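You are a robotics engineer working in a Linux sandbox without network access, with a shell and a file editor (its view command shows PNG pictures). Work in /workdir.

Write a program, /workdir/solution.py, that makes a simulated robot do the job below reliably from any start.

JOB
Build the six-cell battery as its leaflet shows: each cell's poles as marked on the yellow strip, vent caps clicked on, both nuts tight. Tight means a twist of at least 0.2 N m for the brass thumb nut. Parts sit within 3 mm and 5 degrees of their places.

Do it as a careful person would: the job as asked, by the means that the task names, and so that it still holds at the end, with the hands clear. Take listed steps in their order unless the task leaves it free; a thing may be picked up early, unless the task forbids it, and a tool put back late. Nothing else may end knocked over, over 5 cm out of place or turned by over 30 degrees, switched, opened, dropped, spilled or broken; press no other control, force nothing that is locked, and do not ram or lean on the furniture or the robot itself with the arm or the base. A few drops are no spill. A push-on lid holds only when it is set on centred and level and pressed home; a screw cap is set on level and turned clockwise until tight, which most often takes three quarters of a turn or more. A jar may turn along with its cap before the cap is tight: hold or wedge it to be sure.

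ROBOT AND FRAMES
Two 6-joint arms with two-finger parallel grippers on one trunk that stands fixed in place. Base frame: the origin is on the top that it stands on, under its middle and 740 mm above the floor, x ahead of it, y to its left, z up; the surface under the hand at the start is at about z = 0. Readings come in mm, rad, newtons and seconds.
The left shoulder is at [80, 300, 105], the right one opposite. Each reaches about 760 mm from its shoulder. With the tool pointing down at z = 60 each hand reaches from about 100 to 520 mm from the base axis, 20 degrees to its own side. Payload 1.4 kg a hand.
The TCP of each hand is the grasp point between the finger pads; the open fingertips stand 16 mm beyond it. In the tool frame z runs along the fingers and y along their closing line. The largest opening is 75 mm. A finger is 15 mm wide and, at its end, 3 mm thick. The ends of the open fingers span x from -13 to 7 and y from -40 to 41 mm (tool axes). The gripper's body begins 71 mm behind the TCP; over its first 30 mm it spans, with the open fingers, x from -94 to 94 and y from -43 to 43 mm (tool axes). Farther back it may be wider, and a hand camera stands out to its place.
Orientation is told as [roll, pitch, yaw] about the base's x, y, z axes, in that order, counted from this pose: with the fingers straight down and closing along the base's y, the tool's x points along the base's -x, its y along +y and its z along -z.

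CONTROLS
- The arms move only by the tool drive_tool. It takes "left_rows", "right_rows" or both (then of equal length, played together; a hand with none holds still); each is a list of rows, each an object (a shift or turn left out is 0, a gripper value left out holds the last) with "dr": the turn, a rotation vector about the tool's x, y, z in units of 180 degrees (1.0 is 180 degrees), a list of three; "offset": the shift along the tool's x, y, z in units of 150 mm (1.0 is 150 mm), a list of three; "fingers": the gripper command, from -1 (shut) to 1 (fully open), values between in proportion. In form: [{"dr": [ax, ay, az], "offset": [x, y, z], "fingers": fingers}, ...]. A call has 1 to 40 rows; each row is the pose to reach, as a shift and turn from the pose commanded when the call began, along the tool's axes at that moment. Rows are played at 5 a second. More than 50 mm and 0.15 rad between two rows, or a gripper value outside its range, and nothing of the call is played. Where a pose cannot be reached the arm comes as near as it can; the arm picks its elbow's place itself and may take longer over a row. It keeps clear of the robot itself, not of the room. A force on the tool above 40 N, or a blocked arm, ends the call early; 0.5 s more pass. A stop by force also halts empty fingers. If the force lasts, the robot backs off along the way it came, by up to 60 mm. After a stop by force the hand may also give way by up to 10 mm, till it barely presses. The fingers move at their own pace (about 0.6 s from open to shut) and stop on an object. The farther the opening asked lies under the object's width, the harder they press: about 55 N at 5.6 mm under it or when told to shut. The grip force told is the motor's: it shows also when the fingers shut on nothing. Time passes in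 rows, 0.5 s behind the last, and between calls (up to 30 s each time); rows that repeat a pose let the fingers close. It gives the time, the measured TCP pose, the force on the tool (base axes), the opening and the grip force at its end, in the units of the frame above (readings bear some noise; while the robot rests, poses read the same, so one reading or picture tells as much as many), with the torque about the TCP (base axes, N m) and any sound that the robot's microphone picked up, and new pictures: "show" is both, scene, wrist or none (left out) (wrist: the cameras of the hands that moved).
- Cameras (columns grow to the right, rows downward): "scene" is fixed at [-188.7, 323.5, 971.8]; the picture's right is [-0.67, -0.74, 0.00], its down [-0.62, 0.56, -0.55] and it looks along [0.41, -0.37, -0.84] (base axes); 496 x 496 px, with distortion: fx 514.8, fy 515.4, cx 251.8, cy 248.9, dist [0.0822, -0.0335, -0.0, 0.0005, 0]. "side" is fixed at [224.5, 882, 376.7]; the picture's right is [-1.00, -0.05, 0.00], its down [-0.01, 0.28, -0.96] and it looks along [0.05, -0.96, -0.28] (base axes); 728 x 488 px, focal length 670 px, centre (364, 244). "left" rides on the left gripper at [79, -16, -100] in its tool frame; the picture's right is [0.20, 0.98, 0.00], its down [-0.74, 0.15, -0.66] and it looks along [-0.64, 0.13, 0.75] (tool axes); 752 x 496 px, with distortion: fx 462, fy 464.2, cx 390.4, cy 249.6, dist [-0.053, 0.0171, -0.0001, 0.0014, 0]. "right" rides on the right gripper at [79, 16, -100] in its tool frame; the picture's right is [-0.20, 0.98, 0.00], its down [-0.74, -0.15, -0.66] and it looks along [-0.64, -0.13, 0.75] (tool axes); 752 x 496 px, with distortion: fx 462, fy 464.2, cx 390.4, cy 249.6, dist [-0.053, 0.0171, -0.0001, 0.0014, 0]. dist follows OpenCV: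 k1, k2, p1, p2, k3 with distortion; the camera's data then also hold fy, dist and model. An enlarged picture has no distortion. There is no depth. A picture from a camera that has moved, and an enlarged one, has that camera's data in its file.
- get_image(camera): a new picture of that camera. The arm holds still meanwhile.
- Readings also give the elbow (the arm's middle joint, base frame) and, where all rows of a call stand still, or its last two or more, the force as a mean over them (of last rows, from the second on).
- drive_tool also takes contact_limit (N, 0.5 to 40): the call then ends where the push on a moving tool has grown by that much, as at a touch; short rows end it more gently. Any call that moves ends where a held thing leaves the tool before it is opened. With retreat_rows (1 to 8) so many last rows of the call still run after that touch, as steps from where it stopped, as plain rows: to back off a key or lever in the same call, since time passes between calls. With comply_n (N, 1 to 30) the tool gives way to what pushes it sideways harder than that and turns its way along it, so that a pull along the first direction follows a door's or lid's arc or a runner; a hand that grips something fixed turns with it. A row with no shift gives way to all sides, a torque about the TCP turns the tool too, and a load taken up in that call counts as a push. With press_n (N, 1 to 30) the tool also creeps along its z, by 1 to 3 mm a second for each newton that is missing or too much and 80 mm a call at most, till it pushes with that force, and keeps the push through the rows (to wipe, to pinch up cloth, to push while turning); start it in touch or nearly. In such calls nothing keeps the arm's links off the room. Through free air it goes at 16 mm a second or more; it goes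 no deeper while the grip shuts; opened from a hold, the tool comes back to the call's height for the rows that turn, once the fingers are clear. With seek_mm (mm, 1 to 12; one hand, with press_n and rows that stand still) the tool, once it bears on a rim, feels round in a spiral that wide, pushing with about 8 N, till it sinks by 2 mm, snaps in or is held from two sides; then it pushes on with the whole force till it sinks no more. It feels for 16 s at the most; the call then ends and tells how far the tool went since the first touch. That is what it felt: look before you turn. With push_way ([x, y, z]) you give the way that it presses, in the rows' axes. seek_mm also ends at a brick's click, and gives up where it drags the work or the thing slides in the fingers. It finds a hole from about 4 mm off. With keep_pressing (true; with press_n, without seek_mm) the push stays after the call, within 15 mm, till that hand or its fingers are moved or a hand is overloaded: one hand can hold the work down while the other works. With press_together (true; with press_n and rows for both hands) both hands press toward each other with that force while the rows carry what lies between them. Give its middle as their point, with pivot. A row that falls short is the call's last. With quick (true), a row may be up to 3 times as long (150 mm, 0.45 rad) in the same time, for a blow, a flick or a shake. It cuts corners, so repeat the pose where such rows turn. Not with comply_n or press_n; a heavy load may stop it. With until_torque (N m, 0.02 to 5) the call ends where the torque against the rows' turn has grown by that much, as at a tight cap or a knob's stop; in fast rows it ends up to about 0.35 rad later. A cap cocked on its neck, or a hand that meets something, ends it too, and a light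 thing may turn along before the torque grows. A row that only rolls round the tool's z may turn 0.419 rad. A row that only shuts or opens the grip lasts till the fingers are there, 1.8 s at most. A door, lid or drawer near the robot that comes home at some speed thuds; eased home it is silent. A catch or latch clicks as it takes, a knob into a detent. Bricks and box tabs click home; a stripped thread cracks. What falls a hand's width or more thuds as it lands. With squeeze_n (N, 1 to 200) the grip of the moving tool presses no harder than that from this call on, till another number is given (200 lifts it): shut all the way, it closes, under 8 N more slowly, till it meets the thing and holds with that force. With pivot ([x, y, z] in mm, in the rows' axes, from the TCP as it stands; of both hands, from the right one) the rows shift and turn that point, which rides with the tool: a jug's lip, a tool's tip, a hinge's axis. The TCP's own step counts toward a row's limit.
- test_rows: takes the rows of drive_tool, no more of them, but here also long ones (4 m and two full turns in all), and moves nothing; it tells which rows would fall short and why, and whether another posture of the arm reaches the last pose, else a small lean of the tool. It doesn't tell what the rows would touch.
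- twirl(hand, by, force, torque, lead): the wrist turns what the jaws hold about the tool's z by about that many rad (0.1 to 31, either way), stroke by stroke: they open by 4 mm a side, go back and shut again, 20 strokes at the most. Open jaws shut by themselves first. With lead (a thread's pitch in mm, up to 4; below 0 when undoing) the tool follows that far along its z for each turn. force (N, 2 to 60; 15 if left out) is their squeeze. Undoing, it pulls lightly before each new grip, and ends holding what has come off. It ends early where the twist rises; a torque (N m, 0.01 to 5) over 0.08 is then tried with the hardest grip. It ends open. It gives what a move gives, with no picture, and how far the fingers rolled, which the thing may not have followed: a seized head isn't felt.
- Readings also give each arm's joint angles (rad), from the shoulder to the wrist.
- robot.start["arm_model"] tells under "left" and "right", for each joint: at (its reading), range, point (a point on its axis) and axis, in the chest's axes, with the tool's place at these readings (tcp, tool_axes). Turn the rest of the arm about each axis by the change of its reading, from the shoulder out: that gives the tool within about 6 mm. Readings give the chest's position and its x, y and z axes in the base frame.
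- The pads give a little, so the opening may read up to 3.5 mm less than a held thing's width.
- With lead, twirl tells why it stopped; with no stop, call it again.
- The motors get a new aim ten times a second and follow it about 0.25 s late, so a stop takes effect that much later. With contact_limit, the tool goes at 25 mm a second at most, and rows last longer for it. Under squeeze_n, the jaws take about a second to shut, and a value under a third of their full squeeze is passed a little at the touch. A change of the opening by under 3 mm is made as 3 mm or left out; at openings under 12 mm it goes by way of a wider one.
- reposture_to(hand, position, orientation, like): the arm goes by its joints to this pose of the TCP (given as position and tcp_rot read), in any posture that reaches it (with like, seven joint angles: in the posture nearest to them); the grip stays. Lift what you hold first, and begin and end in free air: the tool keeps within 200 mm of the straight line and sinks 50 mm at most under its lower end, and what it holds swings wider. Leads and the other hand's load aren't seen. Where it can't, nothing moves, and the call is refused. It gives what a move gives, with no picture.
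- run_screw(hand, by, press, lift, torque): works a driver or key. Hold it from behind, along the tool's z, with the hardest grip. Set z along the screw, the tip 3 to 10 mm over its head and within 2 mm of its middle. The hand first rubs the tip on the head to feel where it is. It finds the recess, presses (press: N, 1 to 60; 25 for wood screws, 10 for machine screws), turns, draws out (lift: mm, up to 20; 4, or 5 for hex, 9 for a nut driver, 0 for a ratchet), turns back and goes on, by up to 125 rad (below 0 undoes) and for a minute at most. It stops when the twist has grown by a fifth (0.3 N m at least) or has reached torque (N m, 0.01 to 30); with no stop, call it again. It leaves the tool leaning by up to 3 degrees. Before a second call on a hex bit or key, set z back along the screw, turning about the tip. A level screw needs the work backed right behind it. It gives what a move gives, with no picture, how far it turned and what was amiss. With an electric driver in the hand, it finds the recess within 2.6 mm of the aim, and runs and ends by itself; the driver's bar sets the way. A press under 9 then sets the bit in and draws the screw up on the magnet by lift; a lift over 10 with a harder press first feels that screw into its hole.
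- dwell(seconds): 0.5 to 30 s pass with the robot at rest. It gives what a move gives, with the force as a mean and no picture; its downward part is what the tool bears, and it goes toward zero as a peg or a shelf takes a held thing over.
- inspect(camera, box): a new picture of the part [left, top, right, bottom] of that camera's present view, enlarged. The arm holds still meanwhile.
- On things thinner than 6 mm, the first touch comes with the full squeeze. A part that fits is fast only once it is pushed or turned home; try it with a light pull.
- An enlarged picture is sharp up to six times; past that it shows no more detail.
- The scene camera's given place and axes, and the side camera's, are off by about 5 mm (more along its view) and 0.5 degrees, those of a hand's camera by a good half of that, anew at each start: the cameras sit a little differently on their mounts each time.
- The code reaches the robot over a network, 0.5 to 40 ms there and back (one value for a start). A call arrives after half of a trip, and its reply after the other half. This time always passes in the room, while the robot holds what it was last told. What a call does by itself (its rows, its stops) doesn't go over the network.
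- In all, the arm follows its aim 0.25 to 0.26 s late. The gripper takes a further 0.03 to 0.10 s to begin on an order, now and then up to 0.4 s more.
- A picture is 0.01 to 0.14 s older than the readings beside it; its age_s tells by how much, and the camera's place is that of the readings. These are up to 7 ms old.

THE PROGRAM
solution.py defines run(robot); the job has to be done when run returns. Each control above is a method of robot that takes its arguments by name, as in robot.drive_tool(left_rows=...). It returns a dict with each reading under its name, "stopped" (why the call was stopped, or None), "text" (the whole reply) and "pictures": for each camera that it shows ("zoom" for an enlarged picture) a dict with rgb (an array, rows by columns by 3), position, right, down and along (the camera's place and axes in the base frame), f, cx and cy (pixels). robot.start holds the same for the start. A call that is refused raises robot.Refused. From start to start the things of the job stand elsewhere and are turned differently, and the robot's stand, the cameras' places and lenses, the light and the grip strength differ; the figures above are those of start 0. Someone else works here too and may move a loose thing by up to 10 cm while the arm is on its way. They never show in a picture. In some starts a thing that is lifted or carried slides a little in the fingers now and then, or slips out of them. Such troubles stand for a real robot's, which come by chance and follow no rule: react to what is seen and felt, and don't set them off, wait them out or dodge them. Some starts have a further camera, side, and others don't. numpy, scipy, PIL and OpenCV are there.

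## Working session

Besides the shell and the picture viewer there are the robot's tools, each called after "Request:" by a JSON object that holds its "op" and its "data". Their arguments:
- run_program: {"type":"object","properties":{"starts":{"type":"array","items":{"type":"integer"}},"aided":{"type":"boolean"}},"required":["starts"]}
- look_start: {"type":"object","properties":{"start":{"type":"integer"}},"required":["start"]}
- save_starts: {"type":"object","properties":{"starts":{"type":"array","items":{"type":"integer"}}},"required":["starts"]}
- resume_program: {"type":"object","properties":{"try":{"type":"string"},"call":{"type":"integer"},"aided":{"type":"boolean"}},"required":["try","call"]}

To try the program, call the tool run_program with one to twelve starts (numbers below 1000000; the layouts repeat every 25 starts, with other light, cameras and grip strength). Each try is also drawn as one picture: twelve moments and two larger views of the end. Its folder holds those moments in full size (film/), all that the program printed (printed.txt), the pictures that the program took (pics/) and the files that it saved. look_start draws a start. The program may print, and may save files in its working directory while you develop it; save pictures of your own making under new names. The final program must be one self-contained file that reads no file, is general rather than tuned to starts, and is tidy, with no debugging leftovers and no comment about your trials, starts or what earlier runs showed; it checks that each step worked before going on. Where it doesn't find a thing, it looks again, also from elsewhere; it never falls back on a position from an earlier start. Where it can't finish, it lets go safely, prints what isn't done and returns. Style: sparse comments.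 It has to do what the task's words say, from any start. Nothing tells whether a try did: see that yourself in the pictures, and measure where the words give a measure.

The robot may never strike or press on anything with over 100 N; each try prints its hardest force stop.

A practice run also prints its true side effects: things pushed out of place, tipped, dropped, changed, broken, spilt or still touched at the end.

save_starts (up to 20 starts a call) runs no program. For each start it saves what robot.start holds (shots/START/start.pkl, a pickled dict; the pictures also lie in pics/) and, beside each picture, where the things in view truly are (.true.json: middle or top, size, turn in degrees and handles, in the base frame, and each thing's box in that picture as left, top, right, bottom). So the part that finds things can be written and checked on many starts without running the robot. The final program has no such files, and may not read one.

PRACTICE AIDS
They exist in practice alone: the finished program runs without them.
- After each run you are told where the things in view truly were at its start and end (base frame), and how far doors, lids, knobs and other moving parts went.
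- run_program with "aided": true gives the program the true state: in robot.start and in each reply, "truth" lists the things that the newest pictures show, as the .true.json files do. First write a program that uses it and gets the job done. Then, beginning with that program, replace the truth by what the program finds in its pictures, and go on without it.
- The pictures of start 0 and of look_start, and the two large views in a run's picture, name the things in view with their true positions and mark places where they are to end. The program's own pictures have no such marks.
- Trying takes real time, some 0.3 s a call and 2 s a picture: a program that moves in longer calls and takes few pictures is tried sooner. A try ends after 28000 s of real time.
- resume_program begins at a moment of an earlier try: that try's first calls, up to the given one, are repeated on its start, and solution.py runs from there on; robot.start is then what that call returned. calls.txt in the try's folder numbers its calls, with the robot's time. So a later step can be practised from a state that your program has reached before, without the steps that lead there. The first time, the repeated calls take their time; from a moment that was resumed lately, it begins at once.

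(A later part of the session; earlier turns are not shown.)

```bash
cd /workdir && cat src/85_plan.py; cat src/70_space.py
```

```text
# ---------------------------------------------------------------- ways to hold a part

class Grips:
    """The tool's poses in a part's frame: by closing line (degrees, width, height), by tilt about it, slant of it and how far short of the part's middle.

    The height is the fingertips' on a part that stands, and the pad's on one that has fallen."""
    # By kind: turns that leave the part alike, the rise that frees the fingers, and the height to lift it by.
    SIZES = dict(cell=(1, 38, 120), cap=(12, 13, 60), link=(2, 17, 65), cover=(2, 20, 70), nut=(12, 12, 60))

    def __init__(self, kind, ways, pad=(0.5, 0, 10), fallen=False):
        (turns, self.clear, self.top), self.kind, self.pad, found = self.SIZES[kind], kind, np.array(pad), []
        self.turns = np.array([flat(0, 0, 2 * np.pi * k / turns) for k in range(turns)])
        hand, top = np.vstack([hand_balls(1), hand_balls(-1)]), min(SHAPES[kind].hi[2], LID)
        for (yaw, width, height), tilt, slant, short in ways:
            T = flat(0, 0, yaw * DEG) @ pose((short, 0, height), spin(0, slant * DEG) @ spin(1, -tilt * DEG) @ DOWN) @ pose(-self.pad)
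            across, cost = T[:3, 1], 2.0 * bool(slant)
            if not fallen:
                width = (width + max(top - height - (width + 9) * abs(across[2]), 0) * abs(across[2])) / np.cos(slant * DEG)
                T[2, 3] += height - lowest_tip(T, width + 6)
                T[:2, 3] += ((top + height) / 2 * Z - T[:3, 3]) @ across * across[:2] / (across[:2] @ across[:2])
                upper = move(T, np.linspace((-12, 0, 16), (6, 0, 16), 19) + np.sign(across[2]) * width / 2 * Y)
                bite = top - upper[abs(upper @ np.cross(Z, across)).argmin(), 2]
                cost = 0.7 * ((tilt - 5) / 30) ** 2 + (slant / 17) ** 4 + max(5.5 - bite, 0) ** 2 / 2
            if (box_gaps(move(T, hand[:, :3]), SHAPES[kind].hull) > hand[:, 3] + 3).all():
                found.append((T, width, cost + short, tilt, short))
        self.poses, self.widths, self.costs, self.tilts, self.shorts = map(np.array, zip(*found))


def holds(lines, tilts=(-45, -30, -15, 0, 10, 20, 28, 34, 39, 43), slants=(0,), shorts=(0,)):
    return list(itertools.product(lines, tilts, slants, shorts))


CELL_LINES, ALL_ROUND = [(0, 52), (90, 32), (180, 52), (270, 32)], np.arange(-180, 180, 7.5)
END_ON = dict(tilts=range(-18, 43, 6), slants=(-90, 90))
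GRIPS = dict(cell=Grips('cell', holds([(*line, 68) for line in CELL_LINES], range(-45, 61, 15)), (-2, 0, 2)),
             cap=Grips('cap', holds([(0, 16, 3.5)])),
             link=Grips('link', holds([(0, 14, 7), (90, 24, 7)])),
             cover=Grips('cover', holds([(0, 15, 21)], range(-50, 41, 10))),
             nut=Grips('nut', holds([(0, 25.6, 5)])))
# For tight corners: the closing line slants, and the fingers square the part as they shut.
ASKEW = dict(cell=Grips('cell', holds([(*line, 62) for line in CELL_LINES], range(-45, 61, 15), (-18, -9, 9, 18)), (-2, 0, 2)),
             cap=Grips('cap', holds([(0, 16, 1.5), (15, 16, 1.5)], (-38, -30, -22, -15, 0, 10, 20, 28, 34, 39, 43), (-21, -11, 11, 21))
                       + holds([(yaw, 16, 1.2) for yaw in (0, 10, 20)], (-37, -32), (-12, -6, 0, 6, 12), (6, 8.5))),
             link=Grips('link', holds([(0, 14, 4), (90, 24, 6)], slants=(-24, -12, 12, 24))),
             cover=Grips('cover', holds([(0, 15, 20)], range(-50, 41, 10), (-16, -8, 8, 16))),
             nut=Grips('nut', holds([(0, 25.6, 2.5)], slants=(-18, -9, 9, 18))))
RIGHTING = dict(cell=Grips('cell', holds([(*line, z) for line in CELL_LINES for z in (76, 48, 20)], range(-120, 121, 15)), (0, 0, 7), True),
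                cap=Grips('cap', holds([(0, 16, 8)], ALL_ROUND) + holds([(90, 16, 8)], **END_ON), (0.5, 0, 12.5), True),
                link=Grips('link', holds([(0, 14, 14), (90, 24, 15), (90, 58, 2)], ALL_ROUND) + holds([(0, 23, 11.5)], **END_ON),
                           (0.5, 0, 12.5), True),
                cover=Grips('cover', holds([(0, 15, 32)], range(-60, 61, 15)), fallen=True),
                nut=Grips('nut', holds([(0, 25.6, 9.5)], ALL_ROUND) + holds([(90, 16, 8)], **END_ON), (0.5, 0, 12.5), True))


COVER_SEAT = FLOOR + COLLAR + LINK_TOP
NUT_SEAT, THREAD_START, THREAD_PITCH, NUT_OPENING = COVER_SEAT + PLATE, 5.5, 1.0, 42.0
# The height over its place at which a part first meets what takes it. A nut's place is where the thread begins.
ENTRY = dict(cell=RIM - FLOOR, cap=NOZZLE - LID, link=POST_TOP - COLLAR, cover=STUD_TOP - COVER_SEAT,
             nut=STUD_TOP - NUT_SEAT - THREAD_START)


class Place:
    def __init__(self, kind, name, holder, T, pockets=()):
        self.kind, self.name, self.holder, self.T, self.pockets = kind, name, holder, T, pockets
        self.entry, self.part, self.tight, self.rest = ENTRY[kind] * (holder is not None), None, False, T

    def base(self):
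        return self.holder.part if isinstance(self.holder, Place) else self.holder

    def where(self):
        T = self.T if self.holder is None else self.base().where() @ self.T
        if self.pockets:
            a, b = (move(p.part.where(), (0, self.T[1, 3] * p.T[1, 1], COLLAR)) for p in self.pockets)
            T = pose((a + b) / 2, square(np.c_[unit(b - a), np.cross(T[:3, 2], unit(b - a)), T[:3, 2]]))
        return T

class Planner:
    TWISTS = np.array([flat(0, 0, a * DEG) for a in range(360, -361, -5)])
    # Tilts and heights from which a part that is let go comes to stand, and those from which it comes to lie.
    TILTS = dict(cell=[(0, 0), (10, 0)], cap=[(0, 0), (10, 0), (20, 0)], nut=[(0, 0), (10, 0), (18, 0)], link=[(0, 0), (10, 0), (22, 0)], cover=[(0, 0)])
    LYING = [(0, 0), (10, 0), (10, 4), (20, 3)]

    def __init__(self, rig):
        self.arms, self.world, self.space = rig.arms, rig.world, rig.space
        self.spare, self.askew, self.barred = 8.0, False, []

    def rises(self, kind, entry):
        exact = max(entry, GRIPS[kind].clear) + 4
        return np.r_[0, exact / 2, exact, np.linspace(exact, GRIPS[kind].top, 4)[1:]]

    def rate(self, arm, grips, Ts, entry=0.0, skip=None, wanted=True):
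        """Costs of holding a part and lifting it, by its pose and by grip. A part in the hand has only the grip that it is in."""
        kind, shape, rises, held = grips.kind, SHAPES[grips.kind], self.rises(grips.kind, entry), skip and skip is arm.held
        poses, widths = (inv(skip.T)[None], np.array([arm.width])) if held else (grips.poses, grips.widths)
        costs, spare, least = np.full((len(Ts), len(poses)), np.inf), *((3, -1) if held else (self.spare, self.spare / 2 - 4))
        tools = Ts[:, None] @ poses
        room, slant = arm.solve(tools)[1], abs(tools[..., 2, 1])
        rolled = 13 * DEG * (kind == 'cover' and entry > 0)
        wanted = wanted & (slant < 0.72) & (tools[..., 2, 2] < -0.2) & (lowest_tip(tools, widths + spare) > 0.5 - 2 * bool(held))
        s, g = np.nonzero((room > (0.036 if held else 0.06) - rolled) & wanted)
        if len(s):
            Q, leans = arm.column(Ts[s], poses[g], rises)
            ok = (leans[:, 2] <= rolled) & (leans.max(1) < (24 if kind == 'cell' else 50) * DEG) & (abs(np.diff(Q, axis=1)).max((1, 2)) < 0.8)
            s, g, Q, leans = s[ok], g[ok], Q[ok], leans[ok]
        if len(s):
            bulk = shape.bulk - 7 * np.sign(np.round(shape.bulk - shape.middle)) * (grips is RIGHTING[kind])
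            load = carry(np.linalg.inv(poses[g]), bulk)[:, None]
            load = np.where((rises > entry + 3)[:, None, None], load, -arm.chain.TIP * 0.8).reshape(Q.size // 6, -1, 3)
            gaps = self.space.gaps(arm, Q.reshape(-1, 6), np.repeat(widths[g] + spare, len(rises)), load, skip)
            gaps = gaps.reshape(len(s), len(rises), -1).min(1)
            gaps[:, :5] += 2.5 * bool(held)
            cost = (3 * np.exp(-gaps / 5) + 4 * np.maximum(1 - gaps, 0)).sum(1) + 6 * slant[s, g]
            cost += 6 * np.exp(-arm.chain.room(Q[:, 2]) / 0.06) + 3 * np.exp(-np.maximum(room[s, g], 0) / 0.1)
            cost += (leans.max(1) / (15 if kind == 'cell' else 50) + leans[:, 2] / 3) / DEG
            end_low = abs((arm.where(Q[:, 2]) @ np.linalg.inv(poses[g]))[:, 2, 0]) * shape.hi[0] * (rolled > 0)
            costs[s, g] = np.where((gaps.min(1) > least) & (end_low < 3), cost + end_low, np.inf)
        if kind == 'nut' and entry:
            costs += sum(np.minimum(np.roll(costs, k, 0), 12) / (1 + k) for k in (1, 2, 3)) / 2
        return costs

    def grips(self, part):
        return (RIGHTING if part.fallen() else ASKEW if self.askew else GRIPS)[part.kind]

    def at_part(self, arm, part):
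        """After failures with a part the costs are stirred, so that other grips get their turn."""
        grips = self.grips(part)
        costs = self.rate(arm, grips, part.where() @ grips.turns, self.sunk(part), part) + grips.costs
        return costs + part.failures * np.random.default_rng([part.failures, arm.side + 1]).uniform(1, 3, costs.shape[1])

    def sunk(self, part):
        """How deep a loose part may sit on or in another one."""
        return ENTRY[part.kind] * (part.where()[2, 3] > 5 and not part.fallen())

    def at_place(self, arm, place, part=None):
        grips, wanted = GRIPS[place.kind], True
        if place.kind == 'cap' and place.holder:  # a finger between a cap and a post wedges, and lifts the cell
            wanted = abs((grips.turns[:, None] @ (inv(part.T)[None] if part else grips.poses))[..., 1, 1]) < 0.54
        return self.rate(arm, grips, place.where() @ grips.turns, place.entry, part, wanted)

    def sweep(self, arm, T, grasp, nut):
        """Joint angles for turning a nut clockwise from +360 to -360 degrees, and which of them the arm can take."""
        Q, room = arm.solve(T @ self.TWISTS @ grasp)
        free = room > 0.05
        if free.any():
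            free[free] = self.space.gaps(arm, Q[free], NUT_OPENING, skip=nut).min(1) > 1
        free[1:] &= ~free[:-1] | (abs(np.diff(Q, axis=0)).max(1) < 0.3)
        return Q, free

    def stroke(self, nut, T):
        """The arm, and the tool's poses about a nut at T, for the longest turn that can be made in one grip."""
        grips, ways = GRIPS['nut'], []
        for arm in self.arms:
            for grasp, cost in zip(grips.poses, grips.costs):
                free = self.sweep(arm, T, grasp, nut)[1]
                for a, b in np.nonzero(np.diff(np.r_[0, free, 0]))[0].reshape(-1, 2):
                    starts = [i for i in range(a, min(b - 5, a + 6)) if self.open_above(arm, T @ self.TWISTS[i], grasp, nut)]
                    if starts:
                        poses = self.TWISTS[starts[0]:min(b, starts[0] + 34)] @ grasp
                        ways.append((len(poses) - 3 * cost + (abs(arm.q - arm.rest).max() > 0.1), arm, poses))
        if not ways:
            raise Trouble('no way to turn a nut')
        return max(ways, key=lambda way: way[0])[1:]

    def open_above(self, arm, T, grasp, nut):
        Q, leans = arm.column(T[None], grasp[None], np.array([0, 12, 24, 45.0]))
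        return leans[0, 2] == 0 and np.isfinite(leans).all() and self.space.gaps(arm, Q[0], NUT_OPENING, skip=nut).min() > 1

    def spots(self, part, count):
        """Free points of the table for setting a part down, the handiest first."""
        floor, radius = self.world.floor, norm(part.shape.hi[:2])
        bare = cv2.distanceTransform(np.uint8((floor.votes > 0) | (floor.near(part, 25) & (part.holder is None))), cv2.DIST_L2, 5) * floor.STEP
        P = floor.grid[(bare > min(radius, 35) + 10) & (floor.grid[..., 0] > 110) & floor.inside(100)]
        free = np.min([box_gaps(move(inv(t.where()), P + 3 * Z), t.shape.hull) for t in self.world.shown() if t is not part], 0)
        reach = np.max([norm(P - arm.chain.base) for arm in self.arms], 0)
        cost = np.where(free > min(radius, 30) + 18, reach / 60 + 40 / np.maximum(free - min(radius, 30), 1) + (free < 60), np.inf)
        found, cost = [], cost + np.maximum(220 - norm(P), 0) / 25
        for p in self.barred:
            cost += 10 * (norm(P - p) < 70)
        while len(found) < count and np.isfinite(cost).any():
            found.append(P[cost.argmin()])
            cost[norm(P - found[-1]) < 35 + 3 * len(found)] = np.inf
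        return found

    def stands(self, part, p, upright, tilts):
        """Ways to let a part go at p, upright or else lying: its poses, those that it then settles in, and their costs."""
        kind, rng = part.kind, np.random.default_rng([part.moves, part.failures, int(norm(p))])
        yaws = rng.uniform(0, np.pi) + np.arange(8) * np.pi / 4
        ways = [(pose(fall * Z) @ part.shape.laid(axis, deg + tilt), part.shape.laid(axis, deg), abs(tilt) / 8 + fall / 2)
                for deg in ([0] if upright else FALLEN[kind][1]) for tilt, fall in tilts for axis in FALLEN[kind][0][:4 if deg or tilt else 1]]
        ways = [(flat(*p[:2], yaw) @ T, flat(*p[:2], yaw) @ rest, cost) for T, rest, cost in ways for yaw in yaws]
        Ts, rests, costs = map(np.array, zip(*ways))
        P = carry(rests, part.shape.bulk).reshape(-1, 3)
        for thing in self.world.shown():
            if thing is not part and norm(thing.middle() - p) < thing.shape.size + 2 * part.shape.size + 15:
                costs[box_gaps(move(inv(thing.where()), P), thing.shape.hull).reshape(len(Ts), -1).min(1) < 15] = np.inf
        return Ts, rests, costs

    def there(self, arm, part, grips, Ts, costs, wanted=True):
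        """Costs of setting a part down, by pose and by grip."""
        turns = grips.turns[:1]
        if part is arm.held and len(grips.turns) > 1:
            across = grips.turns[:, :3, :3] @ part.T[1, :3]
            turns = grips.turns if len(grips.turns) == 2 else grips.turns[abs(across[:, 0]) < 0.28]
        elif len(grips.turns) > 1:
            turns = grips.turns[::len(grips.turns) // 2]
        wanted = np.repeat(np.isfinite(costs), len(turns))[:, None] & wanted
        rated = self.rate(arm, grips, (Ts[:, None] @ turns).reshape(-1, 4, 4), 0.0, part, wanted)
        return rated.reshape(len(Ts), len(turns), -1).min(1) + costs[:, None]

    def ends(self, places):
        """What each grip costs at the best of these places. A steep one hides a cell's pocket from the hand's camera."""
        costs = {arm: [self.at_place(arm, place).min(0) + 5 * (GRIPS[place.kind].tilts > 45) for place in places] for arm in self.arms}
        return {arm: np.min(costs[arm] or [0], 0) for arm in self.arms}

    def afterward(self, part, T, ends):
        """What it costs to go on with a part that has been set down at T."""
        grips, costs = (RIGHTING if lean(T) > 0.1 else GRIPS)[part.kind], [np.inf]
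        held = {arm: arm.held for arm in self.arms}
        for arm in self.arms:
            arm.held = None
            if lean(T) > 0.1:
                first = self.rate(arm, grips, T @ grips.turns, skip=part).min(0)
                Ts, _, extra = self.stands(part, move(T, part.shape.middle), True, self.TILTS[part.kind])
                costs.append((first + self.there(arm, part, grips, Ts, extra, np.isfinite(first))).min() + 10)
            elif np.isfinite(ends[arm]).any():
                costs.append((self.rate(arm, grips, T @ grips.turns, skip=part).min(0) + grips.costs + ends[arm]).min())
            arm.held = held[arm]
        return min(costs)

    def relay(self, arm, part, first, ends, limit=np.inf):
        """The best spot for setting a part down and taking it anew: the whole cost, the spot, and each grip's cost there."""
        best, grips, odd = (limit, None, None), self.grips(part), part.fallen() or part is arm.held
        for upright in (True, False)[:1 + odd]:
            tilts = [(0, 0)] if not odd else self.TILTS[part.kind] if upright else self.LYING[:2 if part.kind == 'cell' else 4]
            for p in self.spots(part, 12 if odd else 8):
                Ts, rests, costs = self.stands(part, p, upright, tilts)
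                there = self.there(arm, part, grips, Ts, costs, np.isfinite(first))
                sums, leans = (first + there).min(1) + 4 + 3 * part.moves, np.array([lean(T) for T in rests])
                for i in np.argsort(sums + 5 * leans)[:4 if upright else 2]:
                    if sums[i] + (1 if upright else 14) < best[0]:
                        spot = Place(part.kind, 'a free spot', None, Ts[i])
                        spot.rest = rests[i]
                        cost = sums[i] + min(self.afterward(part, rests[i], ends), 60 + 9 * leans[i] if odd and part.moves < 6 else np.inf)
                        best = min(best, (cost, spot, there[i]), key=lambda way: way[0])
            if best[0] < 45:
                break
        return best

    def choose(self, parts, places):
        """The next move: its cost, an arm, a part, the places it may go to, and what each grip costs from there on."""
        idle, ends = {arm: 0.7 * (abs(arm.q - arm.rest).max() < 0.1) for arm in self.arms}, self.ends(places * (not self.askew))
        picks = {(arm, part): self.at_part(arm, part).min(0) + idle[arm] for arm in self.arms for part in parts}
        keys = sorted((key for key in picks if np.isfinite(picks[key]).any()), key=lambda key: picks[key].min())
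        standing, fallen = ([key for key in keys if key[1].fallen() == down] for down in (False, True))
        ways = [((picks[arm, part] + ends[arm]).min(), arm, part, places, ends[arm]) for arm, part in standing]
        best = min(ways, key=lambda way: way[0], default=(np.inf,) * 5)
        for arm, part in fallen[:3] + standing[:2]:
            urgent = 20 * part.fallen()
            if best[0] + urgent > 9:
                cost, spot, there = self.relay(arm, part, picks[arm, part], ends, best[0] + urgent)
                best = (cost - urgent, arm, part, [spot], there) if spot else best
        return best


# ---------------------------------------------------------------- keeping clear

class Trouble(Exception):
    """A step went wrong; the job can go on from a fresh look."""


# Degenerate geometry shows as one of the last two.
SETBACKS = Trouble, ValueError, IndexError


class Space:
    FAR, MARGINS, UPRIGHT = 40.0, (18, 13, 10, 8, 5), 26 * DEG

    def __init__(self, world, arms):
        self.world, self.arms = world, arms
        Q = np.random.default_rng(1).uniform((-2.2, -0.9, 0.6, 0.3, -0.5, -1.9), (2.2, 0.8, 2.3, 1.45, 0.5, 1.9), (20000, 6))
        T = arms[0].chain.tool(Q)
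        lowest = carry(T, np.array([(0, 0, 16), (105, 0, -100), (-90, 0, -60)]))[..., 2].min(1)
        self.perches = Q[(lowest > 165) & (T[:, 2, 3] < 380) & (T[:, 2, 2] < -0.45) & ((T @ camera_mount(1))[:, 2, 2] < -0.55)]

    def gaps(self, arm, Q, opening, load=None, skip=None):
        """Gaps (mm) to the room and to each part, by row of joint angles. load: carried points in the tool's frame."""
        Q = np.atleast_2d(Q)
        P, r = arm.balls(Q, opening)
        hand, big = len(r) - 14, np.nonzero(r[:-14] > 12.5)[0]
        found = [arm.own_gaps(Q, opening, (P, r))]
        r = r + 4 * (r > 12.5)
        if load is not None:
            load = carry(arm.where(Q), load)
            P, r = np.concatenate([P, load], 1), np.r_[r, np.zeros(load.shape[1])]
            found = [np.minimum(found[0], pole_gaps(load).min(1) - 8)]
        floor = self.world.floor
        walls = np.minimum(P[..., :2] - floor.lo, floor.hi - P[..., :2]).min(-1) - 8
        clutter = np.maximum(floor.at(floor.apart, P), P[..., 2] - floor.at(floor.height, P) + 99 * (floor.at(floor.height, P) == 0))
        found += [(a - r).min(1) for a in (P[..., 2] + 5 * (r < 5), walls, clutter)]

        def near(lo, hi, Pl, measure):
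            gap = np.full(P.shape[:2], self.FAR)
            close = (np.maximum(lo - Pl, Pl - hi).max(-1) < r + self.FAR)
            if close.any():
                gap[close] = measure(Pl[close]) - np.broadcast_to(r, close.shape)[close]
            found.append(gap.min(1))

        other = self.arms[arm is self.arms[0]]
        middles, radii = other.balls(other.rest, other.opening)
        big = np.r_[0, len(FINGER_BALLS), big, hand:hand + 14]
        middles, radii = middles[0, big], radii[big] + 15
        near(middles.min(0) - 60, middles.max(0) + 60, P, lambda Pl: (norm(Pl[:, None] - middles) - radii).min(1))
        lo, hi = P.min((0, 1)) - 90, P.max((0, 1)) + 90
        for thing in self.world.things:
            T, shape = thing.where(), thing.shape
            middle, doubt = move(T, shape.middle), 7 * (thing.kind == 'leaflet')
            if thing is not skip and thing is not arm.held and np.maximum(lo - middle, middle - hi).max() < shape.size:
                near(shape.lo - doubt, shape.hi + doubt, move(inv(T), P), lambda Pl: box_gaps(Pl, shape.hull) - doubt)
        return np.minimum(np.array(found).T, self.FAR)

    def route(self, arm, goal, level=True):
        """A path of joint angles to the goal, high where it can be, and the speed that its clearance allows."""
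        load = arm.held and move(arm.held.T, arm.held.shape.skin)
        opening = max(arm.opening, arm.width)
        wet = level and arm.held and arm.held.kind == 'cell' and max(lean(arm.where(q) @ arm.held.T) for q in (arm.q, goal)) < 40 * DEG
        ends = self.gaps(arm, np.array([arm.q, goal]), opening, load).min(1) - 1.5
        lowest = np.array([(0, 0, 16)]) if load is None else load
        rng, cruise = np.random.default_rng(2), 20 + (POST_TOP if self.world.all('carrier') else STUD_TOP)

        def lifted(q, back, fold):
            return np.clip(q + (0, -back, fold, -0.5 * fold, 0, 0), arm.chain.low + 0.05, arm.chain.high - 0.05)

        def raised(q, mm):
            away = (arm.where(q)[:3, 3] - arm.chain.base) * (1, 1, 0)
            up, room = arm.solve(pose(mm * Z + unit(away) * np.clip(150 - norm(away), 0, mm)) @ arm.where(q))
            return up if room > 0.03 and abs(up - q).max() < 0.8 else q

        def rated(nodes):
            Q = arm.dense(np.array([arm.q, *nodes, goal]), 0.3)
            Q = arm.levelled(Q) if wet else Q
            T, s = arm.where(Q), arm.lengths(Q)
            low = np.maximum(cruise - carry(T, lowest)[..., 2].min(1), 0)
            tipped = np.arccos(np.clip(T[:, 2, :3] @ arm.held.T[:3, 2], -1, 1)) if wet else 0 * s
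            if tipped.max() > max(self.UPRIGHT, tipped[0] + 0.01, tipped[-1] + 0.01) or arm.chain.room(Q).min() < min(0.01, arm.chain.room(arm.q)):
                return np.inf, Q, s
            return s[-1] + 20 * tipped.max() + 0.003 * low[1:] @ norm(np.diff(T[:, :2, 3], axis=0)), Q, s

        lifts = [(0.08, 0), (0.18, 0), (0.3, 0), (0.3, 0.25), (0.5, 0.3), (0.8, 0.7)]
        plain = [[]] + [[lifted(arm.q, *a), lifted(goal, *a)] for a in lifts]
        plain += [[lifted(q, *a)] for a in lifts for q in (arm.q, goal, (arm.q + goal) / 2)]
        tucked = [np.r_[q[0], TUCKED[:4], q[5] / 2] for q in (arm.q, goal)]
        for a, b in ((raised(arm.q, mm), raised(goal, mm)) for mm in (35, 80)):
            plain += [[a, lifted(a, *lift), lifted(b, *lift), b] for lift in ((0, 0), (0.15, 0), (0.3, 0.25))]
            plain += [[a, *tucked, b], [a, lifted(a, 0.15, 0), *tucked, lifted(b, 0.15, 0), b]]
        ways, gaps = [], {}
        for batch, margin in enumerate(self.MARGINS):
            drawn = [[lifted(arm.q, *rng.uniform(0, 0.25 * batch, 2) * (1, 0.6)) + rng.normal(0, 0.03 * batch, 6),
                      lifted((arm.q + goal) / 2, *rng.uniform(0, 0.3 * batch, 2)) + rng.normal(0, 0.1 * batch, 6),
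                      lifted(goal, *rng.uniform(0, 0.25 * batch, 2) * (1, 0.6)) + rng.normal(0, 0.03 * batch, 6)] for _ in range(35)]
            ways += [way for way in map(rated, drawn if batch else plain) if way[0] < np.inf]
            for _, Q, s in sorted(ways, key=lambda way: way[0]):
                if id(Q) not in gaps:
                    gaps[id(Q)] = self.gaps(arm, Q, opening, load).min(1)
                if (gaps[id(Q)] >= np.minimum(np.minimum(ends[0] + 0.4 * margin * s, ends[1] + 0.4 * margin * (s[-1] - s)), margin)).all():
                    return Q, margin / self.MARGINS[0]
        if wet:
            return self.route(arm, goal, False)
        raise Trouble(f'no free way for the {arm.name} arm')

    def vantages(self, arm, frame, points, weights, facing=None):
        """High postures from which the hand's camera shows these points well, best first, each with what it shows."""
        Q = self.perches[(arm.chain.room(self.perches) > 0.05) & (norm(self.perches[:, None] - arm.perched).min(1) > 0.7)]
        eyes = arm.where(Q) @ arm.mount.T
        rays = points - eyes[:, None, :3, 3]
        P, far = rays @ eyes[:, :3, :3], norm(rays)
        shows = (P[..., 2] > 80) & (frame.at(frame.clear, frame.pixels(P) * 1.08 - 0.08 * frame.centre) > 0) & (far < 640)
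        worth = shows * np.minimum(1, (330 / far) ** 1.5)
        if facing is not None:
            worth *= np.clip(-(rays * facing).sum(-1) / far, 0, 0.7)
        worth = worth @ weights * (1 - 0.04 * abs(Q - arm.q).max(1))
        order = np.argsort(-worth)[:150]
        order = order[(self.gaps(arm, Q[order], arm.opening).min(1) > 35) & (worth[order] > 0)]
        return [(worth[i], Q[i], shows[i]) for i in order[:4]]
```

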